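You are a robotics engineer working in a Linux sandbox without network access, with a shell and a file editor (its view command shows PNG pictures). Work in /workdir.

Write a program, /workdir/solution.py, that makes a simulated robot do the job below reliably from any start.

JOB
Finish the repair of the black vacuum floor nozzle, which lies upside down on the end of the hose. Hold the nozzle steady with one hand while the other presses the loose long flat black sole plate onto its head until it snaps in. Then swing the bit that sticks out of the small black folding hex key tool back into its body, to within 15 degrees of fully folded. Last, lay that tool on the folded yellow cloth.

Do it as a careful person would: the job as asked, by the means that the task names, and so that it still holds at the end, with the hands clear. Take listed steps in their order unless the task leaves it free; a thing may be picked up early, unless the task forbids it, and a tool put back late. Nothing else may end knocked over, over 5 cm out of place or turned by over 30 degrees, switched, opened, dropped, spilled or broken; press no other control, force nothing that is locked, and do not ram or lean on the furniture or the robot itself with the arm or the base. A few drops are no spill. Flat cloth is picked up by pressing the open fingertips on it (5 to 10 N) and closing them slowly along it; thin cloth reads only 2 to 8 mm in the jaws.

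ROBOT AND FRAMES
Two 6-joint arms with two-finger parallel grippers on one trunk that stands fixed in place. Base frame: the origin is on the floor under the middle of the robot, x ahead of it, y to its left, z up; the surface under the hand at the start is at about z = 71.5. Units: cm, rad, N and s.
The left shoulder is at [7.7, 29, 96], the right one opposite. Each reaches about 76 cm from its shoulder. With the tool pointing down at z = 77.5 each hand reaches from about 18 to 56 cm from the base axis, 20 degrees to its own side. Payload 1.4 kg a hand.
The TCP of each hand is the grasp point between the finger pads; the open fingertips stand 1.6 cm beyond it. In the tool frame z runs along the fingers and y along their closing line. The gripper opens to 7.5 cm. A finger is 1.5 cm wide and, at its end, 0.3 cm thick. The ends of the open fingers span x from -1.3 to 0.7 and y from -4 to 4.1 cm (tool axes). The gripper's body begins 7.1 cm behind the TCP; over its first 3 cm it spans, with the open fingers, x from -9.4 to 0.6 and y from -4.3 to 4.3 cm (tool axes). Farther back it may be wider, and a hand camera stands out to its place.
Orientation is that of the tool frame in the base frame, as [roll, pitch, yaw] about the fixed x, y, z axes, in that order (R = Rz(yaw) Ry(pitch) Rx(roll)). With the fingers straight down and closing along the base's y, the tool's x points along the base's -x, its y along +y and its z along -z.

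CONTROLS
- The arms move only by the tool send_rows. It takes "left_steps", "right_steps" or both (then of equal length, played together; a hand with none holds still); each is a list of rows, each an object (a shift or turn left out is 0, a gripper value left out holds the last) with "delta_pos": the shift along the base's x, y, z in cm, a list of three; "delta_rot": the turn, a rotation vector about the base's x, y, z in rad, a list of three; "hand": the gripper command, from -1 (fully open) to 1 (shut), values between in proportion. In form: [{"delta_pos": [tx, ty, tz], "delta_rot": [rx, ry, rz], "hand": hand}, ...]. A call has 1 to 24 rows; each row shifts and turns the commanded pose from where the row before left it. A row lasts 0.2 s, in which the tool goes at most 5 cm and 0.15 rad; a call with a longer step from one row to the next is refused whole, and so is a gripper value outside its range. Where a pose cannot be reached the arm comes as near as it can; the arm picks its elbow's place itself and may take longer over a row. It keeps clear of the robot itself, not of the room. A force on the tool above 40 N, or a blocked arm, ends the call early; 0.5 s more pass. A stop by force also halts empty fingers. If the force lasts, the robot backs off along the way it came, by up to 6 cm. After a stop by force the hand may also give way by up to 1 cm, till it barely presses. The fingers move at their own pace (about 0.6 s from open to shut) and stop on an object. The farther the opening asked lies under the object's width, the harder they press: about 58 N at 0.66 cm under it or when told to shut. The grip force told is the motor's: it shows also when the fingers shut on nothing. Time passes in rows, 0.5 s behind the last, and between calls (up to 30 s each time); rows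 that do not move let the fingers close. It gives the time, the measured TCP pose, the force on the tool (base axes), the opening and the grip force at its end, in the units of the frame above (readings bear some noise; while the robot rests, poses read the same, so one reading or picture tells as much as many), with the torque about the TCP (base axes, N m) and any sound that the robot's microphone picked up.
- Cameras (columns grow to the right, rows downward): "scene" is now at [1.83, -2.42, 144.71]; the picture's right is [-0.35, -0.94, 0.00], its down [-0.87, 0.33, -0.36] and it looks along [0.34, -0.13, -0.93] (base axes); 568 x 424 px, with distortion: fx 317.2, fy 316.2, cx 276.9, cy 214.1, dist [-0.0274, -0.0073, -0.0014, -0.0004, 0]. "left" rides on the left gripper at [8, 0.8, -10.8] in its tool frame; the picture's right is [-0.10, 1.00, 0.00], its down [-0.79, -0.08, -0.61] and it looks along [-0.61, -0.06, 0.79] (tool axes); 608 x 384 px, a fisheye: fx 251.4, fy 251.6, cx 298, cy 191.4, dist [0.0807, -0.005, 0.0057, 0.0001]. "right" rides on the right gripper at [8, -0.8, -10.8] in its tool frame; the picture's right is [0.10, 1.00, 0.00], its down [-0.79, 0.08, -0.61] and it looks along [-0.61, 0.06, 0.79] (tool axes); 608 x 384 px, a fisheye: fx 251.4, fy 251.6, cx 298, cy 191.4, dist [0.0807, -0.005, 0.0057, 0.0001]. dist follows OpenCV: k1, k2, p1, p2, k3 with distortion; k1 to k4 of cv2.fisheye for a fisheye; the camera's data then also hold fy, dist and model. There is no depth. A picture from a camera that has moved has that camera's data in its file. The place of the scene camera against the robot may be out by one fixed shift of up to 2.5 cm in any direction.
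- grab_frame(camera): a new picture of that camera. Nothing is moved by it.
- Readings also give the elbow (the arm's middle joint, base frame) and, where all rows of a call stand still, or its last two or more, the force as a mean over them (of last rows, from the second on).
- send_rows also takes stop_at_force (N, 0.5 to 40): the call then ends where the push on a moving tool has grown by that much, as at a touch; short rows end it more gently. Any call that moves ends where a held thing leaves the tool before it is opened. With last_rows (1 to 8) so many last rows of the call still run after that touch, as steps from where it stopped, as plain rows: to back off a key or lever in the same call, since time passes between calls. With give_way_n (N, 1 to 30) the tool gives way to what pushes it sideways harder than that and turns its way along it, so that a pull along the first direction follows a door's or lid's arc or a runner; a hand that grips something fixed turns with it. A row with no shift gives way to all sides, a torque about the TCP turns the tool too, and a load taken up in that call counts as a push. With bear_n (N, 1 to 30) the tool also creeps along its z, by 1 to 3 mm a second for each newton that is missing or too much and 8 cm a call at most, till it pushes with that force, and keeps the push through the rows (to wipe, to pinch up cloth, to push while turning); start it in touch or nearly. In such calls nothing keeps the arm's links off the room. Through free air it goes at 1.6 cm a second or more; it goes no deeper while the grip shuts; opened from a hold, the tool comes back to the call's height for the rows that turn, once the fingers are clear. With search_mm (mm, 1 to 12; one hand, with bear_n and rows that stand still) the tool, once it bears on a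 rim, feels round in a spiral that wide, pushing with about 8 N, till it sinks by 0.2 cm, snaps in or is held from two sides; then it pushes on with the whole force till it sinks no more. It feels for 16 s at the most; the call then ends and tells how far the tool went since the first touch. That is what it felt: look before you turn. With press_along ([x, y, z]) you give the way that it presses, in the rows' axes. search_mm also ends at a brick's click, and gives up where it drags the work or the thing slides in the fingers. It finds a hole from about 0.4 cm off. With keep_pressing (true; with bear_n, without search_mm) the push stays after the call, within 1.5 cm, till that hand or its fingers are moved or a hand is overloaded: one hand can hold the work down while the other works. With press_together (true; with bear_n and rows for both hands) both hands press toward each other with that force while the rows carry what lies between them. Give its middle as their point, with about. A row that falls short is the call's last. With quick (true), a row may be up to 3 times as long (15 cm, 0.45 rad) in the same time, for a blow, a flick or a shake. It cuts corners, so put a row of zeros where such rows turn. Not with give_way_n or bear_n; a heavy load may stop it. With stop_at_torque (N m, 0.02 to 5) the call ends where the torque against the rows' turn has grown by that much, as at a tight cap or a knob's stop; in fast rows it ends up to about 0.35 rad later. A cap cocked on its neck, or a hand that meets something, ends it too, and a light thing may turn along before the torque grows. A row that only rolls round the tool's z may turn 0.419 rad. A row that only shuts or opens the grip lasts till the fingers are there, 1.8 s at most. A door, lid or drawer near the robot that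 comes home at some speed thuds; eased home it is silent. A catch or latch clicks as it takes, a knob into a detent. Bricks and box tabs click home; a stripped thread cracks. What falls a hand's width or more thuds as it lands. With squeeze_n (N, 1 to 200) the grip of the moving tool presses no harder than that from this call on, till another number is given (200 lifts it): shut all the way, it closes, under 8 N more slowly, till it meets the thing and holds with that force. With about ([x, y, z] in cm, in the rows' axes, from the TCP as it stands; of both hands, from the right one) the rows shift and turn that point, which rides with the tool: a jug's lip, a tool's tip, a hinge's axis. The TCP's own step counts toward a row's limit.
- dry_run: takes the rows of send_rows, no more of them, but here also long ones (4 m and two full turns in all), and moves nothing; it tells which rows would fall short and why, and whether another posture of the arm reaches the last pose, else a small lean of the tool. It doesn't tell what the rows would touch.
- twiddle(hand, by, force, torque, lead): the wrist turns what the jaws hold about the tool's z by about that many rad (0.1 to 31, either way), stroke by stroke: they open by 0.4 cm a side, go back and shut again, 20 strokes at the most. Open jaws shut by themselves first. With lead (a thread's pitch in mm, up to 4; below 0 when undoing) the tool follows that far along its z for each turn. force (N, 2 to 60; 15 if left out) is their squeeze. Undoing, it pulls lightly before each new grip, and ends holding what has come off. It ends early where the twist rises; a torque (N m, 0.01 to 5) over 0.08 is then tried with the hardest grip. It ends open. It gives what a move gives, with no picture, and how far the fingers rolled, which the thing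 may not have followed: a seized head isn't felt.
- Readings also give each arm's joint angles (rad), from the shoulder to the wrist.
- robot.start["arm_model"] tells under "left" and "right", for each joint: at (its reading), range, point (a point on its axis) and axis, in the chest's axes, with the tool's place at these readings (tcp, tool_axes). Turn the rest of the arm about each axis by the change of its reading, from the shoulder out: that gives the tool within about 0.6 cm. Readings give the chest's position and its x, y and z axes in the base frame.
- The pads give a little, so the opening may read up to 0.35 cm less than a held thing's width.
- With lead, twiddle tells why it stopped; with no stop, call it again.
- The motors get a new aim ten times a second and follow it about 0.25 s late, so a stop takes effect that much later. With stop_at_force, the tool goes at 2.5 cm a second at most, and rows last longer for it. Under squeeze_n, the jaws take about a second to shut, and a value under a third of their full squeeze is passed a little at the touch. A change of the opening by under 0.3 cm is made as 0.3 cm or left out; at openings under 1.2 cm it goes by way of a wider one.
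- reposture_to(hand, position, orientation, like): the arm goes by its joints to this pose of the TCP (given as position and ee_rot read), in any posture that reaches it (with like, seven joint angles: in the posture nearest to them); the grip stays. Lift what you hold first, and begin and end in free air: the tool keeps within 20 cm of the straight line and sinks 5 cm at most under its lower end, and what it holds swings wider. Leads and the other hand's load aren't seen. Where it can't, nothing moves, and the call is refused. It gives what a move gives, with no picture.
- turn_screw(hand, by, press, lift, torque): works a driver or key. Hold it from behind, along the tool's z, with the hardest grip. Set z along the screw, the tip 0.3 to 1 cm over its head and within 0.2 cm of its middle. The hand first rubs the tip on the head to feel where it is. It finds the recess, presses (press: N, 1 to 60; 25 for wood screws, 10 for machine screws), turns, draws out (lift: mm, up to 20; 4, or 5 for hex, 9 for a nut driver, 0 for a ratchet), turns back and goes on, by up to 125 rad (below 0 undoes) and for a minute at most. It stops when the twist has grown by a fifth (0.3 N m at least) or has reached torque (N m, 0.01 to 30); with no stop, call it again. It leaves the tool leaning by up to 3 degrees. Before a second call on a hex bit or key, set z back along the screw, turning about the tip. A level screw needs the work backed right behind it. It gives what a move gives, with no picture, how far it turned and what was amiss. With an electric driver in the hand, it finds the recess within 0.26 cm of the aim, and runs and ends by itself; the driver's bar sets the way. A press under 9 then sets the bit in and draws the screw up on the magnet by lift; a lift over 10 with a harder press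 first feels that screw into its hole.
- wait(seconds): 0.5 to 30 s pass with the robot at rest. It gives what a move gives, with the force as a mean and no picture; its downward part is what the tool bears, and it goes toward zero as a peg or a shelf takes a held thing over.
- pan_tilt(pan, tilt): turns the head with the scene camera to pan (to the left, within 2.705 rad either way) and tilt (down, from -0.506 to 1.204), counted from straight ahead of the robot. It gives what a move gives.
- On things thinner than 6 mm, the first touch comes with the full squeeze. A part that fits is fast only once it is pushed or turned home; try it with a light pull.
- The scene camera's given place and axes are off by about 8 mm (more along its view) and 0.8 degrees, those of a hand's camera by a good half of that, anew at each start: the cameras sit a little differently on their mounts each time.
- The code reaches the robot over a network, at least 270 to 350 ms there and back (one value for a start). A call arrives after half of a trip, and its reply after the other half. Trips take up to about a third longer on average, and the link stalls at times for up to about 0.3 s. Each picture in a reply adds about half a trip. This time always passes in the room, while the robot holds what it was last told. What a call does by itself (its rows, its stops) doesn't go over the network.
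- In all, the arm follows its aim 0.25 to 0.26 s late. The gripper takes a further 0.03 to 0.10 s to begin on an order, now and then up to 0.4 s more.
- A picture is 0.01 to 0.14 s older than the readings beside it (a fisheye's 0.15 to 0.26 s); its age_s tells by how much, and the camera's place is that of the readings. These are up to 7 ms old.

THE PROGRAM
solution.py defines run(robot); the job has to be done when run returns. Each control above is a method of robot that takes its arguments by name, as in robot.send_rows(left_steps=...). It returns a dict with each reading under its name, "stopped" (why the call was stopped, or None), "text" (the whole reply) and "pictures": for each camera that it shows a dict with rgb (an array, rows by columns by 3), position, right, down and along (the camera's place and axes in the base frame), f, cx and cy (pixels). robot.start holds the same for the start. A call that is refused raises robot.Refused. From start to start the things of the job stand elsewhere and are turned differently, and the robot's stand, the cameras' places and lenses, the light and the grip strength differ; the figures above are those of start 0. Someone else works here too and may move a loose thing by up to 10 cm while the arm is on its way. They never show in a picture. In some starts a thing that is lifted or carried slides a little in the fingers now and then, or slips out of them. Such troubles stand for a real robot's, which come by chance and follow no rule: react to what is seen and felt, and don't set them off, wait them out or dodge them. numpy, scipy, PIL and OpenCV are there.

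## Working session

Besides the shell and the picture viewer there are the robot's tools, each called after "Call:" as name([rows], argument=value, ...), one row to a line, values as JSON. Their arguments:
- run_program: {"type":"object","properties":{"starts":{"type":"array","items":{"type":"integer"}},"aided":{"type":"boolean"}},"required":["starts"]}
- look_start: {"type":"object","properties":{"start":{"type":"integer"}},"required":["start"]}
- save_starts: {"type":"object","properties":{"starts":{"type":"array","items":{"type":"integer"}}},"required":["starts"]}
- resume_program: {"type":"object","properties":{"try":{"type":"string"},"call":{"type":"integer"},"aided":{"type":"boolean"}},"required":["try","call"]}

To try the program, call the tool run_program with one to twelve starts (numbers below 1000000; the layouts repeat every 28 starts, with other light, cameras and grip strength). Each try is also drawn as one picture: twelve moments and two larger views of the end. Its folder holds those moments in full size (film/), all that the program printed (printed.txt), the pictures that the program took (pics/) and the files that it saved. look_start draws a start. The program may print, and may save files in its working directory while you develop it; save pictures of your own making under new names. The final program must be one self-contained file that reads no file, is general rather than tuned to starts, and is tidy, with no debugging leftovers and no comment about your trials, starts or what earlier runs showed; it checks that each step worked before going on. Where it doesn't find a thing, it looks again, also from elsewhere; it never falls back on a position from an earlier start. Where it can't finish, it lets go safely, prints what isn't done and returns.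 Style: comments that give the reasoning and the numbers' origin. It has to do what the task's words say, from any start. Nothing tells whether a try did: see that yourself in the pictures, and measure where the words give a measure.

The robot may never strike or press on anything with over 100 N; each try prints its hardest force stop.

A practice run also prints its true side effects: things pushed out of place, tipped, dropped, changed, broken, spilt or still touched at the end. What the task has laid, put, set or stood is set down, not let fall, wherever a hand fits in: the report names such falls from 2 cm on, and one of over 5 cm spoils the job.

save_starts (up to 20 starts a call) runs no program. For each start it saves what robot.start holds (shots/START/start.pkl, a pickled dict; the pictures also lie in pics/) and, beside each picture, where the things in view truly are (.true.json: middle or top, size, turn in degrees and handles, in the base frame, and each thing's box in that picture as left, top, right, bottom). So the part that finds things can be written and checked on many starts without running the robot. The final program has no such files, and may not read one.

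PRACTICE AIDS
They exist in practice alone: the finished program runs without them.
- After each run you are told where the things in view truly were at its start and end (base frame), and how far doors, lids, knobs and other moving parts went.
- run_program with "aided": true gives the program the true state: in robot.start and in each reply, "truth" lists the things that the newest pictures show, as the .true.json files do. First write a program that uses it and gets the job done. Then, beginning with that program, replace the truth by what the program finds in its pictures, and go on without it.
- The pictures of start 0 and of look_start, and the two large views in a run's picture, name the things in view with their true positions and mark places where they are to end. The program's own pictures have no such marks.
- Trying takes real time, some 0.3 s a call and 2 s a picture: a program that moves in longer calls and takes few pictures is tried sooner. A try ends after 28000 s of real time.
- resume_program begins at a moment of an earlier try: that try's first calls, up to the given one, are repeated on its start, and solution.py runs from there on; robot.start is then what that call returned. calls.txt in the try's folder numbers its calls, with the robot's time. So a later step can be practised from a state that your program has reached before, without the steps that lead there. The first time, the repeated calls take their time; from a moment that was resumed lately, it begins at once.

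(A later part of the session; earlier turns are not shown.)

```bash
cd /workdir && cat src/70_tool.py src/80_cloth.py src/90_run.py
```

```text
# ---------------------------------------------------------------- step 2: the bit

PIVOT, BIT = 3.3, 4.3  # the bit's hinge lies this far from the tool's middle; the bit's length
BRIDGE = 0.7  # height over the tool's middle of the flat back between its cheeks
TOOL_OPENING = 6.0  # 1 cm to spare on each side, yet narrow enough to fit in beside the nozzle
CARRY = 4.3  # the tool's underside then clears the nozzle's head, and a slip is no hard fall
GRIP_HEIGHT = TIP - TOOL.height  # of the TCP over the tool's middle, with the fingertips on the table
FOLD_GRIP = Pose(np.array([-0.7, 0, GRIP_HEIGHT]), pointing(0, 32))  # from the tail, so that the hand can pitch far
FLIP_GRIP = Pose(np.array([-2.0, 0, GRIP_HEIGHT]), pointing(0, 42))
PLAIN_GRIPS = [Pose(GRIP_HEIGHT * UP, pointing(heading, tilt)) for tilt in (20, 30, 36) for heading in (0, 180)]


def can_hold(hand, grip, *places):
    """Whether the hand, with this grip, gets down to the tool at each of these places and up again."""
    return hand.reaches(*(place.hand(grip.p + height * UP, grip.R) for place in places for height in (CARRY + 1, 0)))


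def topple(hand, shape, tool, room):
    """Push a tool that stands or leans toward its roomiest side, so that it falls flat.

    One that stands tips once its top has gone 2 cm. That edge rises on the way, so the fingers must rise too.
    """
    stands = shape is STANDING
    frame = max((tool.pose @ lying(0, 0, 0, spin) for spin in range(0, 360, 180 if stands else 30)),
                key=lambda frame: room(frame.at([(x, 4.5, 0) for x in (-3, 0, 3)])).min())  # the push goes along y
    behind = frame.local(tool.pose.at(np.vstack(shape.parts)))[:, 1].min() - 1.8  # half a finger, and 1 cm to spare
    height = TABLE + 2.6 + TIP - frame.p[2]  # the fingertips pass over the cloth, and over the tool once it lies flat
    stroke = frame.R @ (0, 1.7 - behind, 1.5 * stands)
    headings = (0, 180, hand.outward(frame.p) - frame.heading)  # best across the push: the fingers' sides are steep
    start = first_in_reach(hand, (tool._replace(pose=frame).hand((0, behind, height), pointing(heading, tilt))
                                  for heading in headings for tilt in (10, 26, 38)),
                           lambda pose: (pose.shifted(3 * UP), pose, pose.shifted(stroke)))
    hand.shut(60)
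    hand.travel(start.shifted(3 * UP), rest=0)
    hand.settle(start, within=0.3)
    hand.follow([hand.aim.shifted(frame.R[:, 1]), hand.aim.shifted(stroke)], step=0.6)
    hand.rise(3)


def check_lies_flat(hand, view, guess, room):
    """If an outline of the tool askew fits better than the flat one, push the tool over."""
    flat = view.find(TOOL, guess, 13, hand.twist)
    if flat and flat.score > 0.7:  # one that is askew fits it up to 0.65
        return
    for shape, least in ASKEW:
        askew = view.find(shape, guess, 13, hand.twist, least=max(least, flat.score if flat else 0))
        if askew:
            note('askew %d' % [s is shape for s, _ in ASKEW].index(True), askew, 'hex key tool')  #D
            topple(hand, shape, askew, room)
            raise Undone("the hex key tool did not lie flat")  # the knocks may have eased the bit out


def look_at_tool(hand, guess, room):
    """Sight the tool from above, x along the bit; gives it, whether the bit sticks out and whether it is overturned.

    Where the bit is faint, or the fingers or a dark thing could hide it, it looks again from another side.
    """
    hand.open(TOOL_OPENING)
    signs = []  # of the bit, at either end in each view: how clear, and at which heading
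    for swing in (0, 0, -40, 40):
        outward = Sighting(lying(*guess, hand.outward(guess) + swing), hand.twist, 0)
        aside = (0, 4, -4)[hand.rig.misses[TOOL.name] % 3]  # after a miss, another viewpoint
        hand.travel(stance(hand, outward, (-2, aside, 10), 0, (20, 30, 40, 50)))
        view = hand.look()
        check_lies_flat(hand, view, outward.pose, room)
        tool = sight(hand, view, TOOL, outward.pose, 13)
        guess = tool.pose.p
        contrasts, visible = zip(*(view.rod_contrast(tool, (4.5 * end, 0, 0), (6.8 * end, 0, 0)) for end in (1, -1)))
        weights = np.where(visible, 1, 0.5)  # beside a dark thing, its edge alone gives up to 0.25
        signs += zip(weights * contrasts, tool.pose.heading + np.array([0, 180]))
        clearest, heading = max(signs)
        note('tool', tool, 'hex key tool'); print('   bit', np.array(contrasts), visible, view.overturned(tool))  #D
        if clearest > 0.2 or clearest < 0.1 and all(visible):
            break
    # Bare wood gives under 0.1, and the bit from 0.2 (where it mirrors the wood) up to 1.
    return facing(tool, heading), clearest > 0.14, view.overturned(tool)


def last_look(hand, tool, hover):
    """Check on the tool from just above it, which also takes out the errors of the hand's readings."""
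    hand.travel(hover)
    tool, = track(hand, hand.look(), [(TOOL, tool)], (2.0, NARROW))
    note('near', tool, 'hex key tool')  #D
    return tool


def touch_bridge(hand, tool, force):
    """Press the shut fingertips on the middle of the tool's back; gives the aim at which they barely touch."""
    heading = hand.outward(tool.pose.p) - tool.pose.heading
    hover = stance(hand, tool, (0, 0, BRIDGE + TIP + 3), heading, (10, 18, 26, 32, 38, 45))
    tool = last_look(hand, tool, hover)
    touch = Pose(tool.pose.p + (BRIDGE + TIP) * UP, hover.R)
    hand.shut(60)
    touching = hand.poise(touch, 0.7)
    hand.go(hand.pressing(force, touching), step=1.2, rest=2)
    print('   bridge', hand.pose.p - touch.p, hand.read('force'))  #D
    if np.linalg.norm(hand.pose.p - touch.p) > 1.2:
        hand.go(touching.shifted(UP))
        raise Trouble("the fingertips did not land on the hex key tool's back")
    return touching


def drag_clear(hand, tool, room, leeway=45):
    """Drag a tool that no grip gets at, by the clearest way within leeway of that to the shoulder; gives its place."""
    body = tool.pose.at([(x, 0, 0) for x in (-2.5, 0, 2.5, 5.5)])
    options = []
    for heading in hand.outward(tool.pose.p) + 180 + np.arange(-leeway, leeway + 1, 15):
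        for length in range(4, 21, 2):
            shift = length * yawed(heading)[:, 0]
            nearer = tool._replace(pose=tool.pose.shifted(shift * (length - 3) / length))  # 3 cm to spare
            if any(hand.solve(nearer.hand(*grip)) is not None for grip in PLAIN_GRIPS[:4]):
                tightest = min(room(body + share * shift).min() for share in (0.4, 0.7, 1))
                options.append((min(tightest, 4) - 0.1 * length, shift.tolist()))
                break
    if not options:
        raise Trouble("the hex key tool is out of reach")
    shift = np.array(max(options)[1])
    print('   drag', shift, max(options)[0])  #D
    touching = touch_bridge(hand, tool, 6)
    hand.follow([hand.pressing(6, touching.shifted(share * shift)) for share in (0.33, 0.66, 1)], step=0.8)
    hand.go(touching.shifted(shift), rest=0)
    hand.rise(4)
    return tool.pose.p + shift


def grasp_tool(hand, tool, grip, room):
    """Take the tool by its cheeks, with the fingertips on the table; gives it as last seen, at the height felt."""
    tool = last_look(hand, tool, tool.hand(grip.p + 4.9 * UP, grip.R))
    try:
        hand.settle(tool.hand(grip.p + 2.6 * UP, grip.R), within=0.3)
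        touching = hand.poise(tool.hand(*grip), 1.0, within=0.15)  # pictures tell the height only to 0.8 cm
        hand.go(hand.pressing(4, touching), step=1)
        felt = tool.pose.local(hand.pose.p)[2] - GRIP_HEIGHT
        print('   felt', tool.pose.local(hand.pose.p) - grip.p, hand.read('force'))  #D
        if not 3.75 < hand.shut(60) < 4.5:  # it is 4.1 wide, and 4.4 with a corner up on the cloth
            raise Trouble(f"the jaws read {hand.width:.1f} cm on the hex key tool")
    except Trouble:  # a finger may have landed on something beside it, which the next go would meet again
        hand.open(TOOL_OPENING)
        hand.rise(3)
        drag_clear(hand, tool, room, leeway=180)
        raise
    return tool._replace(pose=tool.pose.shifted(felt * UP))


def carry_tool(hand, place, grip):
    """Lift the held tool and bring it over a place. Once it slides it may drop next, so then it must be taken anew."""
    gripped = hand.look()

    def check_hold():
        if hand.look().has_slid(gripped, grip):
            raise Slip("the hex key tool has slid in the fingers")

    hand.rise(TABLE + CARRY + TOOL.height + GRIP_HEIGHT - hand.pose.p[2])
    check_hold()
    down = place.hand(*grip)
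    hand.travel(down.shifted(UP * (hand.aim.p[2] - down.p[2])))
    hand.haven = down
    check_hold()


def set_down(hand, place, grip):
    """Lower the held tool till it bears lightly on what is under it, and let go."""
    touching = hand.poise(place.hand(*grip), 0.9, within=0.25)
    if hand.read("force")[2] < 5:  # else it bears already, as friction alone reads 3 at most here
        hand.go(hand.pressing(3, touching), step=0.7)
    bit('setdown')  #D
    hand.open(TOOL_OPENING)
    hand.rise(4.5)


def fold_way(spot):
    """Hand poses that fold the bit on the table and leave the tool lying flat at a spot.

    The bit swings in through the tool's underside. So the tool is stood nose down on the bit's
    tip, and is then led forward and down over that tip, which the table's friction holds.
    Flat on the table, the hinge is 0.95 over the tip: the bit is then 13 degrees from fully folded.
    """
    tip = np.array([PIVOT - BIT * np.cos(np.radians(13)), 0, 0.15 - TOOL.height])
    way = []
    for bit, body in ((85, 85), (98, 85), (112, 83), (126, 78), (140, 69), (155, 57), (166, 45), (166, 22), (167, 0)):
        bit_axis, tool_axes = (turn([0, np.radians(slope), 0]) for slope in (bit, body))
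        tool = Pose(tip - BIT * bit_axis[:, 0] - PIVOT * tool_axes[:, 0], tool_axes)
        way.append(spot.hand(*(tool @ FOLD_GRIP)))
    return way


def flip_way(spot):
    """Hand poses that right an overturned tool: stood on the bit's tip, it is led over that tip and pivots in the jaws.

    From just past upright on, the bit bears against its stop. The hand pitches back only as its body nears the table.
    """
    length = PIVOT + BIT - FLIP_GRIP.p[0]
    tip = np.array([-6, 0, 0.15 - TOOL.height])  # so the tip and the tool's last place are both near the spot
    way = []
    for body, tilt in ((97, -55), (107, -55), (117, -55), (127, -50), (137, -42), (147, -33),
                       (157, -24), (166, -15), (174, -5)):
        middle = tip - length * turn([0, np.radians(body), 0])[:, 0]
        way.append(spot.hand(middle - GRIP_HEIGHT * pointing(0, tilt + 42)[:, 2], pointing(0, tilt)))
    return way


# pushes: on the table at each pose of the way, firmer at first to make sure of the tip's hold.
Motion = namedtuple("Motion", "grip way pushes squeeze")
FOLD = Motion(FOLD_GRIP, fold_way, (6, 6, 5, 4, 3, 3, 3, 3, 3), 60)
FLIP = Motion(FLIP_GRIP, flip_way, (4, 4, 3, 3, 3, 2, 2, 2, 2), 4)


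def fold_spot(hand, tool, scene, rough, motion):
    """The roomiest place near the tool where the hand can make that motion.

    The hand can pitch so far only up to 49 cm from its shoulder, and heading 94 to 98 degrees off the line from there.
    """
    floor_room, head_room = (scene.room(rough, cloth_counts) for cloth_counts in (True, False))
    steps = np.arange(-22, 22.5)
    x, y, off = (values.ravel() for values in np.meshgrid(steps, steps, (94, 98, -94, -98)))
    places = tool.pose.p + np.c_[x, y, 0 * x]
    radial = (places - hand.points[0]).T
    headings = heading_of(radial) + off
    ahead = np.c_[np.cos(np.radians(headings)), np.sin(np.radians(headings)), 0 * x]
    fingers = np.minimum(floor_room(places + 2.5 * ahead), floor_room(places - 2.5 * ahead))  # open, they need 3.5
    body = np.minimum(head_room(places + 9 * ahead), head_room(places + 13 * ahead))  # it dips to 5 cm over the table
    tip = floor_room(places + (PIVOT + BIT) * ahead)
    radius = np.hypot(*radial[:2])
    merit = (np.minimum(fingers, 5.5) + 0.5 * np.minimum(body, 6) + 0.3 * np.minimum(tip, 2)
             + 0.3 * ahead @ tool.pose.R[:, 0] - 0.05 * np.hypot(x, y) - 0.2 * np.maximum(radius - 45, 0))
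    roomy = [k for k in np.argsort(-merit) if radius[k] < 49 and fingers[k] > 3.5]
    for k in roomy[:360:3]:
        spot = tool._replace(pose=lying(*places[k], headings[k]))
        way = motion.way(spot)
        if hand.reaches(spot.hand(*motion.grip).shifted(5 * UP), way[0].shifted(3 * UP), way[3], way[-1]):
            print('   spot', places[k], round(spot.pose.heading), off[k], np.array([fingers[k], body[k], tip[k], radius[k]]), roomy.index(k))  #D
            return spot
    raise Trouble("there is no room on the table to fold the bit")


def lead_over_tip(hand, spot, motion):
    """Make one of those motions with a light push on the table, and let go of the tool as it lies."""
    way, pushes = motion.way(spot), motion.pushes
    hand.rise((way[0].p[2] + 2.5 - hand.pose.p[2]) / 2)  # so the bit's tip keeps 2 cm over the table as it swings down
    bit('high')  #D
    hand.travel(way[0].shifted(2.5 * UP), rest=0)
    bit('pitched')  #D
    hand.settle(way[0].shifted(1.4 * UP), within=0.2)  # a twist of 6 degrees moves the tip by up to 0.9
    lead = Pose(hand.aim.p - way[0].p - 1.4 * UP, hand.aim.R @ way[0].R.T)  # what sag and friction take up
    way = [Pose(pose.p + lead.p, lead.R @ pose.R) for pose in way]
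    bit('start')  #D
    hand.go(hand.pressing(pushes[0], way[0]), step=0.8)
    print('   tip', hand.pose.p - way[0].p + lead.p, hand.read('force'), hand.aim.p - way[0].p)  #D
    if hand.pose.p[2] < way[0].p[2] - lead.p[2] - 1.5:  # this push alone takes a free hand down by over 2
        raise Trouble("the bit's tip does not meet the table")
    hand.follow([hand.pressing(push, pose) for push, pose in zip(pushes, way)], step=0.8, squeeze_n=motion.squeeze)
    bit('flat')  #D
    hand.open(TOOL_OPENING)
    hand.rise(4.5)
    bit('released')  #D


def fold_bit(rig):
    """Fold the bit against the table, then press the tool flat on it."""
    hand = rig.right
    rough = survey(hand, TOOL, RIGHT_SIDE)
    scene = rig.scan(*AHEAD)
    place, room = rough.pose.p, scene.room(rough.pose, True)
    for _ in range(7):
        tool, sticks_out, overturned = look_at_tool(hand, place, room)
        if not sticks_out:
            hand.go(touch_bridge(hand, tool, 12), rest=0)
            bit('fingertip')  #D
            return
        motion = FLIP if overturned else FOLD
        grips = [grip for grip in [motion.grip] + PLAIN_GRIPS if can_hold(hand, grip, tool)]
        if not grips:
            place = drag_clear(hand, tool, room)
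            continue
        spot = fold_spot(hand, tool, scene, rough.pose, motion)
        grip = next((grip for grip in grips if can_hold(hand, grip, spot)), grips[0])
        tool = grasp_tool(hand, tool, grip, room)
        spot = tool._replace(pose=lying(*spot.pose.p[:2], tool.pose.p[2], spot.pose.heading))
        carry_tool(hand, spot, grip)
        if grip is motion.grip:
            lead_over_tip(hand, spot, motion)
        else:  # here it can be taken from the tail
            set_down(hand, spot, grip)
        place = spot.pose.p
    raise Trouble("the bit still sticks out")

# ---------------------------------------------------------------- step 3: onto the cloth

def on_cloth(hand, cloth, tool, grip):
    """The place for the tool in the middle of the cloth, turned so that the hand points away from its shoulder."""
    for swing in (0, 45, -45, 90, -90):
        heading = hand.outward(cloth.pose.p) + swing - heading_of(grip.R[:, 2])
        place = tool._replace(pose=lying(*cloth.pose.p[:2], TABLE + CLOTH.height + TOOL.height, heading))
        if can_hold(hand, grip, place):
            return place
    raise Trouble("the cloth is out of reach")


def lay_tool(rig):
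    """Lay the tool in the middle of the cloth."""
    hand = rig.right
    cloth = survey(hand, CLOTH)
    rough = survey(hand, TOOL, RIGHT_SIDE)
    place, room = rough.pose.p, rig.scan(*AHEAD).room(rough.pose, True)
    for _ in range(5):
        tool, sticks_out, _ = look_at_tool(hand, place, room)
        if sticks_out:
            raise Undone("the bit sticks out again")
        if np.abs(cloth.pose.local(tool.pose.p)[:2]).max() < 3:  # all of it is then on the cloth
            return
        grip = next((grip for grip in PLAIN_GRIPS if can_hold(hand, grip, tool)), None)
        if grip is None:
            place = drag_clear(hand, tool, room)
            continue
        tool = grasp_tool(hand, tool, grip, room)
        for _ in range(3):  # the cloth may have been moved meanwhile
            goal = on_cloth(hand, cloth, tool, grip)
            carry_tool(hand, goal, grip)
            cloth = sight(hand, hand.look(), CLOTH, cloth.pose, 13)
            note('cloth', cloth, 'cloth')  #D
            if np.linalg.norm((cloth.pose.p - goal.pose.p)[:2]) < 3:
                break
        goal = goal._replace(pose=Pose(np.r_[cloth.pose.p[:2], goal.pose.p[2]], goal.pose.R))
        set_down(hand, goal, grip)
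        place = goal.pose.p
    raise Trouble("the hex key tool does not lie on the cloth")

# ---------------------------------------------------------------- the job

def get_ready(rig):
    for arm in (rig.left, rig.right):
        calibrate(arm)


STEPS = [("checking the hands' cameras", get_ready), ("snapping the sole plate in", fit_plate),
         ("folding the bit", fold_bit), ("laying the tool on the cloth", lay_tool)]
MAX_TROUBLES = 10


def clear_hands(rig):
    """Park both hands. A stop on the way out has backed the hand off, so another go may get through."""
    for arm in (rig.left, rig.right):
        for _ in range(3):
            try:
                park(arm)
                break
            except Trouble as trouble:
                print(f"parking the {arm.side} hand: {trouble}")


def run(robot):
    """Each step begins with clear hands and a fresh look, so after any trouble it can simply begin again."""
    rig = Rig(robot)
    clear_hands(rig)
    done = troubles = 0
    while done < len(STEPS) and troubles < MAX_TROUBLES:
        name, step = STEPS[done]
        try:
            step(rig)
            done += 1
        except Trouble as trouble:
            print(f"{name}: {trouble}")
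            troubles += 1
            done -= isinstance(trouble, Undone)
            rig.left.twist = rig.right.twist = np.eye(3)  # a false sighting may be behind the trouble
        clear_hands(rig)
    if done < len(STEPS):
        print("Not done: " + ", ".join(name for name, _ in STEPS[done:]) + ".")
    else:
        print("Done: the sole plate is snapped in, and the folded tool lies on the cloth.")
```

```bash
cd /workdir && cat src/10_base.py src/30_shapes.py src/50_find.py
```

```text
"""Snap the sole plate onto the nozzle, fold the hex key tool, lay it on the cloth.

Lengths are in cm, forces in N, named angles (heading, tilt, lean) in degrees.
"""
import copy
from collections import Counter, namedtuple
from contextlib import suppress
from itertools import product

import cv2
import numpy as np
from scipy.spatial.transform import Rotation

TABLE = 71.5  # height of the work top, from the task; contacts are found by touch
UP = np.array([0.0, 0.0, 1.0])


class Trouble(Exception):
    """A step did not turn out as it should; the text says what was seen or felt."""


class Slip(Trouble):
    """What the hand held has slid in its fingers, or left them."""


class Undone(Trouble):
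    """The result of the step before has not lasted."""


# ---------------------------------------------------------------- geometry

def turn(vector):
    """Rotation matrix of a rotation vector (rad)."""
    return Rotation.from_rotvec(vector).as_matrix()


def turn_between(start, end):
    """Rotation vector (rad, base axes) that takes one orientation to another."""
    return Rotation.from_matrix(end @ start.T).as_rotvec()


def yawed(heading):
    return turn(np.radians(heading) * UP)


def heading_of(vector):
    return np.degrees(np.arctan2(vector[1], vector[0]))


def wrapped(angle, period=360.0):
    return (angle + period / 2) % period - period / 2


def pointing(heading, tilt=0.0, lean=0.0):
    """Hand orientation: fingers down, then tilted toward the heading and leant to its left.

    The jaws close across the heading. The camera rides behind the fingers, and
    the gripper's body stands out ahead of them.
    """
    return (yawed(heading) @ turn([np.radians(lean), 0, 0]) @ turn([0, -np.radians(tilt), 0])
            @ np.diag([-1.0, 1.0, -1.0]))


class Pose(namedtuple("Pose", "p R")):
    """A place and an orientation; a @ b is b, given in a's frame, in the outer frame."""

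    def __matmul__(self, other):
        return Pose(self.at(other.p), self.R @ other.R)

    def at(self, points):
        return np.asarray(points, float) @ self.R.T + self.p

    def local(self, points):
        return (np.asarray(points, float) - self.p) @ self.R

    def inverse(self):
        return Pose(-self.p @ self.R, self.R.T)

    def shifted(self, offset):
        return Pose(self.p + offset, self.R)

    @property
    def heading(self):
        return heading_of(self.R[:, 0])


def lying(x, y, z, heading):
    return Pose(np.array([x, y, z], float), yawed(heading))


# ---------------------------------------------------------------- shapes
# Each thing is a list of convex parts, given by their corners and measured from
# pictures and grip readings. Its frame has x along its length and z up.

def slab(length, width, z, corner=0.0, middle=(0.0, 0.0)):
    """The corners of a level rectangle, rounded by the given radius."""
    arc = np.radians([0, 45, 90] if corner else [45])
    quarter = [length / 2 - corner, width / 2 - corner] + corner * np.c_[np.cos(arc), np.sin(arc)]
    ring = np.vstack([quarter * signs for signs in ((1, 1), (1, -1), (-1, 1), (-1, -1))]) + middle
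    return np.c_[ring, np.full(len(ring), z)]


def rod(start, end, radius):
    """The corners of a level cylinder."""
    across = yawed(heading_of(np.subtract(end, start)))[:, 1]
    angles = np.linspace(0, 2 * np.pi, 16, endpoint=False)[:, None]
    ring = radius * (np.cos(angles) * across + np.sin(angles) * UP)
    return np.vstack([ring + start, ring + end])


# height: of the frame's origin over the table; level: the height at which its footprint shows best.
Shape = namedtuple("Shape", "name parts height level")

# The nozzle's origin is the middle of the face that takes the plate; the neck leaves toward -y.
NOZZLE = Shape("nozzle", [
    np.vstack([slab(26.2, 6.0, -2.0, 0.3), slab(27.0, 7.36, 0.05, 0.83), slab(25.0, 6.65, 0.35)]),  # head
    np.vstack([slab(7.75, 2.85, z, middle=(0, -5.55)) for z in (-1.6, 1.55)]),  # wheel block
    rod((4.0, -5.8, 0.3), (5.0, -5.8, 0.3), 1.53), rod((-4.0, -5.8, 0.3), (-5.0, -5.8, 0.3), 1.53),
    rod((0, -7.0, -0.6), (0, -11.3, -0.6), 1.95), rod((0, -11.3, -0.6), (-1.5, -16.0, -0.6), 1.95)], 2.6, 2.0)

HEAD = NOZZLE._replace(parts=NOZZLE.parts[:4])  # what shows of it while the other hand holds the neck

# The plate's origin is the middle of its underside, so that it is home at the nozzle's origin.
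PLATE = Shape("sole plate", [np.array([(x, y, z) for x in (-13.12, 13.12) for y, z in (
    (-2.75, 0), (-2.78, 0.93), (2.4, 0.88), (2.73, 0.41), (2.75, 0))])], 0.0, 0.6)
# Marks on its top: a screw hole, and the middle between the two red strips.
HOLE, STRIPS = np.array([-11.75, -0.17]), np.array([-0.1, 1.25])
COVERED_HEAD = HEAD._replace(parts=HEAD.parts + PLATE.parts)

# The hex key tool: two cheeks, tallest in the middle, and the folded keys between; the bit leaves toward +x.
CHEEK = np.array([(x, y, z) for x, half in ((-4.02, 0.75), (-1.4, 1.02), (1.4, 1.02), (4.02, 0.75))
                  for y in (1.45, 1.95) for z in (-half, half)])
TOOL = Shape("hex key tool", [CHEEK, CHEEK * (1, -1, 1),
                              np.vstack([slab(7.4, 3.0, z) for z in (-0.25, 0.25)])], 1.1, 1.3)


def rolled_tool(roll):
    parts = [part @ turn([np.radians(roll), 0, 0]).T for part in TOOL.parts]
    height = -np.vstack(parts)[:, 2].min()
    return Shape(TOOL.name, parts, height, 1.4 * height)


# After a slip it may stand on one cheek, or lean with one cheek on the cloth's edge. With each shape goes
# the share of its outline that must fit: a tool that does not lean reaches 0.73 of the leaning ones.
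STANDING = rolled_tool(90)
ASKEW = [(rolled_tool(35), 0.75), (rolled_tool(-35), 0.75), (STANDING, 0.55)]

CLOTH = Shape("cloth", [slab(15.0, 15.0, 0.0)], 2.0, 2.0)

# The fully open fingers in the tool frame, as far as their outline shows: the pad, and the wedge behind it.
FINGER = np.array([(x, JAW_SPAN / 2 + y, z) for z, back, front, thick in (
    (1.6, -0.1, 0.4, 0.05), (0.3, -1.46, 0.4, 0.43), (-4.5, -4.43, 0.63, 2.09))
    for x, y in ((back, 0), (front, 0), (front, thick))])
FINGERS = Shape("fingers", [part * (1, side, 1) for side in (1, -1) for part in (FINGER[:6], FINGER[3:])], 0.0, 0.0)


def gripper_parts(width):
    """The two fingers and the body, in the tool frame, a little oversize."""
    finger = np.array([(x, width / 2 + y, z) for z, xs, ys in ((1.9, (-0.7, 0.7), (-0.3, 0.5)),
                                                               (-5.5, (-5.0, 0.7), (-0.3, 3.6)))
                       for x in xs for y in ys])
    return [finger, finger * (1, -1, 1), np.vstack([slab(10.2, 9.4, z, middle=(-4.3, 0)) for z in (-6.9, -12)])]


# ---------------------------------------------------------------- finding things

WORKPLACE = lying(48, 0, TABLE, 0), 40  # middle and radius of all that the hands can get at
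RIGHT_SIDE = lying(46, -18, TABLE, 0), 30  # the same for the right hand alone
AHEAD = (-0.05, 1.0)  # the head's pan and tilt that show the whole workplace


def put_back(arm):
    """Set what the hand still holds down at its haven, and let go."""
    away, turned = (arm.pose.p - arm.haven.p)[:2], turn_between(arm.pose.R, arm.haven.R)
    if np.linalg.norm(away) > 2 or np.linalg.norm(turned) > 0.5:
        arm.rise(TABLE + 7 - arm.pose.p[2])
        arm.travel(Pose(np.r_[arm.haven.p[:2], TABLE + 7], arm.haven.R), rest=0)
    arm.go(arm.haven, step=1)
    arm.open(min(arm.width + 1, JAW_SPAN))  # no wider, as a finger may stand in a slot or beside a wheel


def park(arm):
    """Let go safely, and take the hand out to its own side, clear of the table and the scene camera's view."""
    if arm.haven and arm.width > 1:
        put_back(arm)
    side = np.sign(arm.points[0][1])
    parked = Pose(np.array([28, 42 * side, 96.0]), pointing(20 * side))
    if np.linalg.norm(arm.pose.p - parked.p) > 3:
        arm.rise(TABLE + 11 - arm.pose.p[2])
        arm.retake_aim()
        arm.travel(parked, rest=0)


def calibrate(arm):
    """A hand's camera may sit 1 or 2 cm off its given place; where the fingers show in its picture tells how.

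    The hand turns between pictures, so that each stretch of their outline has something red behind it once.
    """
    arm.open()
    start, backdrop = arm.aim, 0
    for heading in -np.sign(start.p[1]) * np.array([0, 30, 60]):
        arm.go(Pose(start.p, yawed(heading) @ start.R), rest=2)
        view = arm.look()
        view.ground = backdrop = np.maximum(backdrop, view.ground)
    view.free[:] = 1
    guesses = [view.hand.shifted(view.hand.R @ off) for off in product((0, -1, 1), repeat=3)]  # a fit pulls in 1 cm
    fingers = max((view.fit([(FINGERS, guess)], np.eye(3), doubt=(0.3, 0.3, 0.3, 1, 0.1))[0] for guess in guesses),
                  key=lambda one: one.score)
    print('camera', arm.side, round(fingers.score, 2), -view.hand.local(fingers.pose.p))  #D
    if fingers.score > 0.35:  # 0.6 at best, as the rest of the outline lies inside the gripper's
        arm.camera_shift -= view.hand.local(fingers.pose.p)
    arm.go(start)


def survey(hand, shape, region=WORKPLACE):
    """Find a thing roughly: with the scene camera turned this way and that, or with the hand's from high up.

    Each time that a find turns out wrong, the search begins with another view.
    """
    rig = hand.rig
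    side = np.sign(hand.points[0][1])
    views = [("scene", AHEAD), ("hand", (43, 10 * side)), ("scene", (-0.5, 1.0)), ("hand", (40, 22 * side)),
             ("scene", (0.4, 1.0)), ("scene", (-0.05, 0.7))]
    for k in range(len(views)):
        camera, where = views[(k + rig.misses[shape.name]) % len(views)]
        if camera == "scene":
            view = rig.scan(*where)
        else:
            hand.travel(Pose(np.array([*where, 95.0]), pointing(0, 15)))
            view = hand.look()
            park(hand)
        found = view.find(NOZZLE, *WORKPLACE, headings=range(0, 360, 5))
        if shape is PLATE and not found:  # the head would be taken for it
            continue
        rest = view.without(NOZZLE, found) if found else view
        if shape is TOOL:  # from afar, pieces of the hose fit these two outlines up to 0.58 and 0.71
            found = rest.find(TOOL, *region, least=0.6) or rest.find(STANDING, *region, least=0.75)
        elif shape is not NOZZLE:
            found = rest.find(shape, *region)
        if found:
            note('scene' if camera == 'scene' else 'high', found, shape.name)  #D
            return found
    raise Trouble(f"the {shape.name} is not to be seen")


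def first_in_reach(arm, poses, way=lambda pose: (pose,)):
    """The first of these poses for which the hand gets to all the poses of way(pose)."""
    for pose in poses:
        if arm.solve(pose) is not None and arm.reaches(*way(pose)):
            return pose
    raise Trouble(f"the {arm.side} hand cannot reach {np.round(pose.p)}")


def stance(arm, sighting, position, heading, tilts):
    """The hand at a place in a thing's frame, with the first of these tilts that lets it get there."""
    return first_in_reach(arm, (sighting.hand(position, pointing(heading, tilt)) for tilt in tilts))


def near(heading, spread=15):
    return heading + np.arange(-spread, spread + 1, 5)


def facing(sighting, heading):
    """An outline is the same turned end for end; this is the sighting that points nearest to the heading."""
    flip = 180 * (abs(wrapped(sighting.pose.heading - heading)) > 90)
    return sighting._replace(pose=sighting.pose @ lying(0, 0, 0, flip))


def sight(arm, view, shape, guess, radius, **options):
    found = view.find(shape, guess, radius, arm.twist, **options)
    if not found:
        arm.rig.misses[shape.name] += 1
        raise Trouble(f"the {arm.side} hand does not see the {shape.name} near {np.round(guess.p)}")
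    arm.twist = found.twist
    return found


def track(arm, view, things, spreads=(2.0,)):
    """Follow things, pairs of shape and last sighting, into a nearer view of the same hand.

    Of several fits, one that changes the height counts less: a true one does so by 0.7 at most, a false one by 1 to 3.
    """
    guesses, last = [(shape, sighting.pose) for shape, sighting in things], things[0][1]
    found = max((view.fit(guesses, last.twist, spread=spread) for spread in spreads),
                key=lambda found: found[0].score - 0.1 * abs(found[0].pose.p[2] - last.pose.p[2]))
    if found[0].score < GOOD_FIT:
        note('lost', found[0], things[0][0].name)  #D
        raise Trouble(f"the {things[0][0].name} is no longer where the {arm.side} hand saw it")
    arm.twist = found[0].twist
    return found
```

```bash
cd /workdir && cat src/40_vision.py
```

```text
# ---------------------------------------------------------------- vision

GOOD_FIT = 0.45  # share of an outline that must lie on edges; true ones give over 0.55, clutter about 0.3
NARROW = 0.8  # a second, narrow search for the tool's edges, as a wide one may latch onto the cloth's dark rim


class Sighting(namedtuple("Sighting", "pose twist score")):
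    """Where a thing is, upright, as reckoned from the hand's read position.

    The hand is truly turned by "twist" (a few degrees) from how it reads. Errors
    of the read position go into the pose, and so cancel when the same hand goes there.
    """

    def hand(self, position, orientation):
        """The hand pose to ask for, given in the thing's frame."""
        wanted = self.pose @ Pose(np.asarray(position, float), orientation)
        return Pose(wanted.p, self.twist.T @ wanted.R)


class View:
    """A picture with its camera. The table is red wood, and all parts are black or steel."""

    def __init__(self, picture, shift, hand=None, width=None):
        self.lens = picture
        axes = np.array([picture["right"], picture["down"], picture["along"]], float).T
        self.camera = Pose(picture["position"] + shift, Rotation.from_matrix(axes).as_matrix())
        self.hand = hand or self.camera
        self.rgb = cv2.GaussianBlur(np.asarray(picture["rgb"], np.float32), (0, 0), 0.7)
        self.free = np.ones(self.rgb.shape[:2], np.float32)  # 0 where the picture tells nothing
        if hand:
            rows, columns = np.indices(self.free.shape)
            self.free[np.hypot(columns - picture["cx"], rows - picture["cy"]) > 290] = 0  # fisheye's rim
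            for part in gripper_parts(width):
                self.hide(hand.at(part))
        # Red minus green is near 0 on black, grey and glare alike, and stays up on wood in shadow.
        red, green, blue = self.rgb.transpose(2, 0, 1)
        woody = (red > 1.2 * green) & (green > 0.9 * blue) & (red > 40) & (self.free > 0)
        self.wood_colour = np.median(self.rgb[woody], axis=0) if woody.any() else np.array([130, 75, 60])
        self.wood = np.tanh((red - green) / (0.7 * (self.wood_colour[0] - self.wood_colour[1])))
        self.yellow = np.clip(((green - blue) / (green + blue + 20) - 0.2) / 0.15, 0, 1)  # wood stays under 0.2
        self.ground = np.maximum(self.wood, self.yellow)  # what a part may lie on

    def hide(self, corners, twist=np.eye(3)):
        """Blank out a convex body; the lens bends its edges, so points along them count too."""
        shares = np.linspace(0, 1, 6)[:, None, None, None]
        points = (shares * corners[:, None] + (1 - shares) * corners[None]).reshape(-1, 3)
        cv2.fillConvexPoly(self.free, cv2.convexHull(self.pixels(points, twist).astype(np.int32)), 0)

    def without(self, shape, sighting):
        """This view with a known thing blanked out, so that it is not taken for another."""
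        rest = copy.copy(self)
        rest.free = self.free.copy()
        for part in shape.parts:
            rest.hide(sighting.pose.at(part), sighting.twist)
        return rest

    def eye(self, twist):
        """The camera's true pose if the hand is turned by twist from its reading."""
        return Pose(self.hand.p + twist @ (self.camera.p - self.hand.p), twist @ self.camera.R)

    def pixels(self, points, twist=np.eye(3)):
        x, y, z = np.moveaxis(self.eye(twist).local(points), -1, 0)
        k = self.lens["dist"]
        if self.lens["model"] == "fisheye":
            radius = np.hypot(x, y) + 1e-9
            angle = np.minimum(np.arctan2(radius, z), 1.6)
            scale = angle * np.polyval([k[3], k[2], k[1], k[0], 1], angle ** 2) / radius
            x, y = x * scale, y * scale
        else:
            x, y = x / np.maximum(z, 1e-3), y / np.maximum(z, 1e-3)
            r2 = np.minimum(x * x + y * y, 3)
            scale = np.polyval([k[4], k[1], k[0], 1], r2)
            x, y = (x * scale + 2 * k[2] * x * y + k[3] * (r2 + 2 * x * x),
                    y * scale + 2 * k[3] * x * y + k[2] * (r2 + 2 * y * y))
        return np.stack([self.lens["f"] * x + self.lens["cx"], self.lens["fy"] * y + self.lens["cy"]], -1)

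    @staticmethod
    def sample(image, pixels):
        return cv2.remap(image, pixels.astype(np.float32), None, cv2.INTER_LINEAR)

    def outline(self, parts, twist, spacing):
        """Points on the silhouette of convex parts, and for each a point just outside it.

        Everything lies below the camera, so hulls are taken on a level plane, where edges stay straight.
        """
        eye = self.eye(twist).p

        def flat(points):
            return ((points - eye)[:, :2] / np.maximum(eye[2] - points[:, 2:], 0.2)).astype(np.float32)

        rings = [part[cv2.convexHull(flat(part), returnPoints=False)[:, 0]] for part in parts]
        points, outside, owners = [], [], []
        for owner, ring in enumerate(rings):
            edges = np.roll(ring, -1, axis=0) - ring
            lengths = np.linalg.norm(edges, axis=1)
            ends = np.cumsum(lengths)
            along = np.arange(spacing / 2, ends[-1], spacing)
            index = np.searchsorted(ends, along)
            on = ring[index] + edges[index] * (1 - (ends[index] - along) / lengths[index])[:, None]
            normal = np.cross(on - eye, edges[index])
            points.append(on)
            outside.append(on + 0.1 * normal / np.linalg.norm(normal, axis=1, keepdims=True))
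            owners.append(np.full(len(on), owner))
        points, outside, owners = map(np.concatenate, (points, outside, owners))
        beyond = flat(points + 3 * (outside - points))
        covered = np.zeros(len(points), bool)
        for owner, ring in enumerate(rings):
            corners = flat(ring)
            edges, offsets = np.roll(corners, -1, axis=0) - corners, beyond[:, None] - corners
            sides = edges[:, 0] * offsets[..., 1] - edges[:, 1] * offsets[..., 0]
            covered |= (sides > 0).all(axis=1) & (owners != owner)
        return points[~covered], outside[~covered], owners[~covered]

    def edges(self, pixels, normals, reach):
        """Along each normal: the offset (px) of the best step from thing to table, and its strength."""
        offsets = np.arange(-reach - 2, reach + 2.1, 0.5)
        lines = pixels[:, None] + offsets[:, None] * normals[:, None]
        values, free = self.sample(self.ground, lines), self.sample(self.free, lines) > 0.99
        steps = (values[:, 6:] + values[:, 5:-1] - values[:, :-6] - values[:, 1:-5]) / 2
        steps *= free[:, 6:] & free[:, :-6]
        offsets = offsets[3:-3]
        best = (steps * (1 - 0.3 * (offsets / reach) ** 2))[:, 1:-1].argmax(axis=1) + 1
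        before, peak, after = (steps[np.arange(len(best)), best + k] for k in (-1, 0, 1))
        fine = np.clip(0.25 * (after - before) / np.maximum(2 * peak - before - after, 1e-3), -0.5, 0.5)
        return offsets[best] + fine, peak, free[:, len(offsets) // 2 + 3]

    def fit(self, things, twist, doubt=(3, 3, 3, 1.5, 10), spread=2.0):
        """Pull the silhouettes of things, pairs of shape and pose, onto the picture's edges.

        The unknowns are the hand's twist, one shift in height, and each thing's place and heading.
        doubt tells how far the given values may be off: the twist about the first thing's three axes,
        the height, and that thing's heading. Edges are sought within spread (cm) at first, and 3 px at last.
        """
        sigma = np.r_[np.radians(doubt[:3]), doubt[3], np.tile([10, 10, 0.3], len(things))]
        sigma[6] = np.radians(doubt[4])
        spacing = max(np.ptp(things[0][0].parts[0][:, 0]) / 50, 0.25)
        thing_of_part = np.array([k for k, (shape, _) in enumerate(things) for _ in shape.parts])
        table = things[0][1].p[2] - things[0][0].height  # they all lie on one table

        def state(x):
            poses = [Pose(np.r_[pose.p[:2] + (dx, dy), table + shape.height + x[3]], turn(spin * UP) @ pose.R)
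                     for (shape, pose), (dx, dy, spin) in zip(things, x[4:].reshape(-1, 3))]
            return poses, turn(things[0][1].R @ x[:3]) @ twist

        x = np.zeros(len(sigma))
        scale = self.lens["f"] / np.linalg.norm(things[0][1].p - self.camera.p)  # px a cm
        for reach in np.geomspace(spread * min(scale, 10), 3, 6).round().tolist() + [3]:
            poses, now = state(x)
            parts = [pose.at(part) for (shape, _), pose in zip(things, poses) for part in shape.parts]
            points, outside, part = self.outline(parts, now, spacing)
            owner = thing_of_part[part]
            if len(points) < 10:
                return [Sighting(pose, twist, 0.0) for _, pose in things]
            pixels = self.pixels(points, now)
            normals = self.pixels(outside, now) - pixels
            normals /= np.linalg.norm(normals, axis=1, keepdims=True) + 1e-9
            offsets, strength, seen = self.edges(pixels, normals, reach)
            targets = pixels + offsets[:, None] * normals
            own = [pose.local(points[owner == k]) for k, pose in enumerate(poses)]
            # Neighbouring points err alike, hence the 0.2. An edge down at the table counts less:
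            # there the glossy wall mirrors the wood, and the wood lies in shadow.
            low = (outside - points)[:, 2] < -0.01
            trust = 0.2 * np.clip(strength / 0.4, 0, 1) ** 2 * np.where(low, 0.25, 1)

            def misses(y):
                moved, moved_twist = state(y)
                places = np.vstack([pose.at(its) for pose, its in zip(moved, own)])
                return ((self.pixels(places, moved_twist) - targets) * normals).sum(axis=1)

            for _ in range(3):
                miss = misses(x)
                J = np.transpose([misses(x + 1e-4 * unit) - miss for unit in np.eye(len(x))]) / 1e-4
                weight = trust / (1 + (3 * miss / reach) ** 2)  # far misses fade out
                x -= np.linalg.solve(J.T @ (weight[:, None] * J) + np.diag(sigma ** -2),
                                     J.T @ (weight * miss) + x / sigma ** 2)
        hits = (np.abs(misses(x)) < np.where(low, 2.5, 1.5)) & (strength > 0.2)
        self.last = (pixels, targets, hits, seen)  #D
        poses, now = state(x)
        return [Sighting(pose, now, hits[owner == k].sum() / max(seen[owner == k].sum(), 0.4 * (owner == k).sum(), 1))
                for k, pose in enumerate(poses)]

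    def top_down(self, image, frame, half_size, cell, twist):
        """The picture laid onto a frame's x-y plane (columns along x, rows along y), and the cells' places."""
        xs, ys = (np.arange(-half, half + cell / 2, cell) for half in np.broadcast_to(half_size, 2))
        grid = np.dstack([*np.meshgrid(xs, ys), np.zeros((len(ys), len(xs)))])
        pixels = self.pixels(frame.at(grid), twist)
        return self.sample(image, pixels), self.sample(self.free, pixels), grid

    def candidates(self, shape, centre, radius, twist, headings, count):
        """The poses where the shape's footprint best covers its own colour, with wood all round."""
        if shape is CLOTH:
            colour, around = self.yellow, 1 - self.yellow
        else:  # black; glare and steel count a little
            colour = np.clip(1 - self.ground, 0, 1) * np.clip(1.9 - self.rgb[..., 1] / self.wood_colour[1], 0.6, 1)
            around = np.clip(self.ground / 0.6, 0, 1)
        cell, size = 0.5, max(np.abs(part[:, :2]).max() for part in shape.parts) * 1.2 + 3
        frame = lying(centre[0], centre[1], TABLE + shape.level, 0)
        maps, free, grid = self.top_down(np.dstack([colour, around]), frame, radius + size, cell, twist)
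        maps = maps * free[..., None] + 0.4 * (1 - free[..., None])  # what is hidden speaks neither way
        near = np.linalg.norm(grid, axis=2) <= radius
        middle = int(size / cell)
        found = []
        for heading in headings:
            inside = np.zeros((2 * middle + 1,) * 2, np.uint8)
            for part in shape.parts:
                corners = np.round(16 * ((part @ yawed(heading).T)[:, :2] / cell + middle)).astype(np.int32)
                cv2.fillConvexPoly(inside, cv2.convexHull(corners), 1, shift=4)
            ring = cv2.dilate(inside, np.ones((9, 9))) - cv2.dilate(inside, np.ones((3, 3)))
            own, clear = (cv2.filter2D(maps[..., k], -1, np.float32(mask) / mask.sum())
                          for k, mask in enumerate((cv2.erode(inside, np.ones((3, 3))), ring)))
            score = near * own * clear ** 2  # squared, as a piece of the hose has half its ring clear
            peaks = np.argwhere((score == cv2.dilate(score, np.ones((13, 13)))) & (score > 0.1))
            found += [(score[r, c], *frame.at(grid[r, c])[:2], heading) for r, c in peaks]
        best = []
        for score, x, y, heading in sorted(found, reverse=True):
            pose = lying(x, y, TABLE + shape.height, heading)
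            if len(best) < count and all(np.linalg.norm(pose.p - other.pose.p) > 3 for other in best):
                best.append(Sighting(pose, twist, score))
        return best

    def find(self, shape, guess, radius, twist=np.eye(3), headings=range(0, 180, 5), least=GOOD_FIT, beside=None):
        """The best sighting of a thing at a guessed pose or within radius of it, or None.

        beside is the sole plate's pose in that thing's frame; close by, the two share one outline.
        """
        if shape is CLOTH:  # its colour is like nothing else, and its middle is wanted to a centimetre only
            return next((one for one in self.candidates(shape, guess.p, radius, twist, range(0, 90, 10), 1)
                         if one.score > 0.25), None)
        # The scene camera sits firmly, but sees the tool so small that its heading is vague at first.
        # A twist about the upright cannot be told from a new thing's heading, and would only drift.
        doubt = (0.1, 0.1, 0.1, 1, 30) if self.hand is self.camera else (3, 3, 0.1, 1.5, 10)
        is_tool = shape.name == TOOL.name
        rough = self.candidates(shape, guess.p, radius, twist, headings, 20 if is_tool else 3)
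        poses = [lying(*guess.p[:2], TABLE + shape.height, guess.heading)] + [one.pose for one in rough]
        if is_tool:  # seen from its side it is too plump for the footprint to tell its heading
            poses += [pose @ lying(0, 0, 0, spin) for pose in poses[:7] for spin in range(30, 180, 30)]
        guesses = [[(shape, pose)] for pose in poses]
        guesses += [[(shape, pose), (PLATE, pose @ beside)] for pose in poses if beside]
        found = [self.fit(things, twist, doubt)[0] for things in guesses]
        found += [self.fit(things, twist, doubt, NARROW)[0] for things in guesses[:4] if is_tool]
        close = np.linalg.norm(guess.p - self.camera.p) < 28  # a hand's look from 10 cm up, not a survey
        found = [one for one in found if one.score > least and (not is_tool or self.mottled(one, close))]
        return max(found, key=lambda one: one.score, default=None)

    def room(self, tool, cloth_counts):
        """A function that gives, for points near the tool, the distance to the nearest other thing.

        The floor is red too, and the table's edge does not show from above. But the hose lies along that
        edge, so only such places count as are within 30 cm of the tool by a way that crosses nothing.
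        """
        cell, count = 0.4, 100
        frame = Pose(np.r_[tool.p[:2], TABLE + 1], tool.R)
        # In a warm light white things are reddish too, but by under 0.3 of the wood's share.
        redness = (1 - self.rgb[..., 1] / (self.rgb[..., 0] + 1)) / (1 - self.wood_colour[1] / self.wood_colour[0])
        ground = np.maximum(self.wood * (redness > 0.4), self.yellow)
        maps, _, grid = self.top_down(np.dstack([ground, self.yellow]), frame, cell * count, cell, np.eye(3))
        within = np.uint8((np.abs(grid[..., :2]) < (5.2, 3.2)).all(axis=2))
        bare = within | (cv2.medianBlur(maps[..., 0], 5) > 0.45)  # the median takes out the thin bit
        for k in range(int(26 / cell)):  # crosses and squares in turn make a round spread
            kernel = cv2.getStructuringElement((cv2.MORPH_CROSS, cv2.MORPH_RECT)[k % 2], (3, 3))
            within = cv2.dilate(within, kernel) & bare
        distance = cell * within * cv2.distanceTransform(bare & ~(cloth_counts & (maps[..., 1] > 0.5)), cv2.DIST_L2, 5)
        return lambda points: self.sample(distance, frame.local(points)[None, :, :2] / cell + count)[0]

    def plate_marks(self, head):
        """The pose in the head's frame of the plate that lies on it, or None.

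        Black on black shows no outline, so this goes by the plate's two red strips and its near screw hole.
        """
        cell = 0.05
        face, _, grid = self.top_down(self.rgb, head.pose.shifted(0.9 * UP), (16, 5), cell, head.twist)
        red, green = face[..., 0], face[..., 1]

        def match(image, half_size, pattern, allowed):
            half = np.round(np.array(half_size) / cell).astype(int)
            x, y = np.meshgrid(*(cell * np.arange(-n, n + 1) for n in half))
            scores = cv2.matchTemplate(image, np.float32(pattern(x, y)), cv2.TM_CCOEFF_NORMED)
            places = grid[half[1]:-half[1], half[0]:-half[0], :2]
            best = np.unravel_index((scores * allowed(places)).argmax(), scores.shape)
            return places[best], scores[best]

        strips, strip_score = match((red - green) / (red + green + 20), (4.5, 2.0),
                                    lambda x, y: (abs(x) < 3.1) & (abs(abs(y) - 1.24) < 0.31), lambda at: 1)
        dull = cv2.morphologyEx(green, cv2.MORPH_OPEN, np.ones((9, 9)))  # off the head, light shows through the hole
        hole, hole_score = match(np.log(dull + 5), (0.6, 0.6), lambda x, y: np.hypot(x, y) > 0.39,
                                 lambda at: (abs(at - strips - (HOLE - STRIPS)) < (0.8, 1.2)).all(axis=2))
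        print('   marks', strips, round(strip_score, 2), hole, round(hole_score, 2))  #D
        if min(strip_score, hole_score) > 0.45:
            (along, near_end), middle = hole - HOLE, strips[1] - STRIPS[1]
            return lying(along, middle, 0, heading_of((-HOLE[0], middle - near_end)))
        return None

    def mottled(self, sighting, close):
        """Black with bright steel between, unlike the plug, the brushes, the hose and the steel dish.

        From close by the single keys show too: the fine detail is then over 0.14, on those others 0.1 at most.
        """
        green = self.top_down(self.rgb[..., 1], sighting.pose, (3.8, 1.6), 0.1, sighting.twist)[0]
        dark, bright = np.percentile(green, [10, 95]) / self.wood_colour[1]
        shade = np.log(green + 5)
        detail = np.abs(shade - cv2.GaussianBlur(shade, (0, 0), 3)).mean()
        self.detail = detail  #D
        return dark < 1.4 and bright > 1.0 and (detail > 0.115 or not close)

    def overturned(self, tool):
        """Whether bright keys show in the tool's middle (a contrast of over 2), where its back is plain (1.1)."""
        green = self.top_down(self.rgb[..., 1], tool.pose.shifted(0.7 * UP), (1.2, 0.9), 0.05, tool.twist)[0]
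        dark, bright = np.percentile(green, [35, 95]) + 10
        return bright / dark > 1.7

    def has_slid(self, earlier, grip):
        """Whether the held tool hangs 1 cm or more lower in the fingers than in an earlier view.

        Steel shows best in blue. Only the fine pattern counts, as the light on it changes when the hand turns.
        """
        def pattern(view, sunk):
            frame = view.hand @ grip.inverse() @ lying(0, 0, 0.4 - sunk, 0)
            shade = np.log(view.top_down(view.rgb[..., 2], frame, (4.5, 2.0), 0.1, np.eye(3))[0] + 5)
            return shade - cv2.GaussianBlur(shade, (0, 0), 8)

        before = pattern(earlier, 0)[:, 4:-4]  # shorter, so that it may have shifted lengthwise a little
        stayed, slid = (max(cv2.matchTemplate(pattern(self, sunk), before, cv2.TM_CCOEFF_NORMED).max()
                            for sunk in depths) for depths in ((0, 0.2, 0.4), np.arange(1, 2.3, 0.2)))
        print('   hold', round(stayed, 2), round(slid, 2))  #D
        return slid > max(stayed + 0.15, 0.3)  # chance matches reach 0.25

    def rod_contrast(self, sighting, start, end):
        """How clearly a thin steel rod shows between two points of a thing's frame, and whether one could show there.

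        Steel is grey, and wood and cloth both have more red than blue.
        """
        red, _, blue = self.rgb.transpose(2, 0, 1)
        warmth = (red - blue) / (red + blue + 20) / (
            (self.wood_colour[0] - self.wood_colour[2]) / (self.wood_colour[0] + self.wood_colour[2] + 20))
        line = sighting.pose.at(np.linspace(start, end, 12))
        pixels = self.pixels(line, sighting.twist)
        along = pixels[-1] - pixels[0]
        step = np.array([-along[1], along[0]]) / (np.linalg.norm(along) + 1e-9)
        step *= 0.1 * self.lens["f"] / np.linalg.norm(line.mean(axis=0) - self.eye(sighting.twist).p)  # 1 mm sideways
        strip = pixels[:, None] + np.arange(-12, 13)[:, None] * step
        values = self.sample(warmth, strip) * self.sample(self.free, strip)
        ridge = np.minimum(values[:, :-10], values[:, 10:]) - values[:, 5:-5]
        return np.median(ridge, axis=0).max(), np.percentile(values, 15) > 0.5
```

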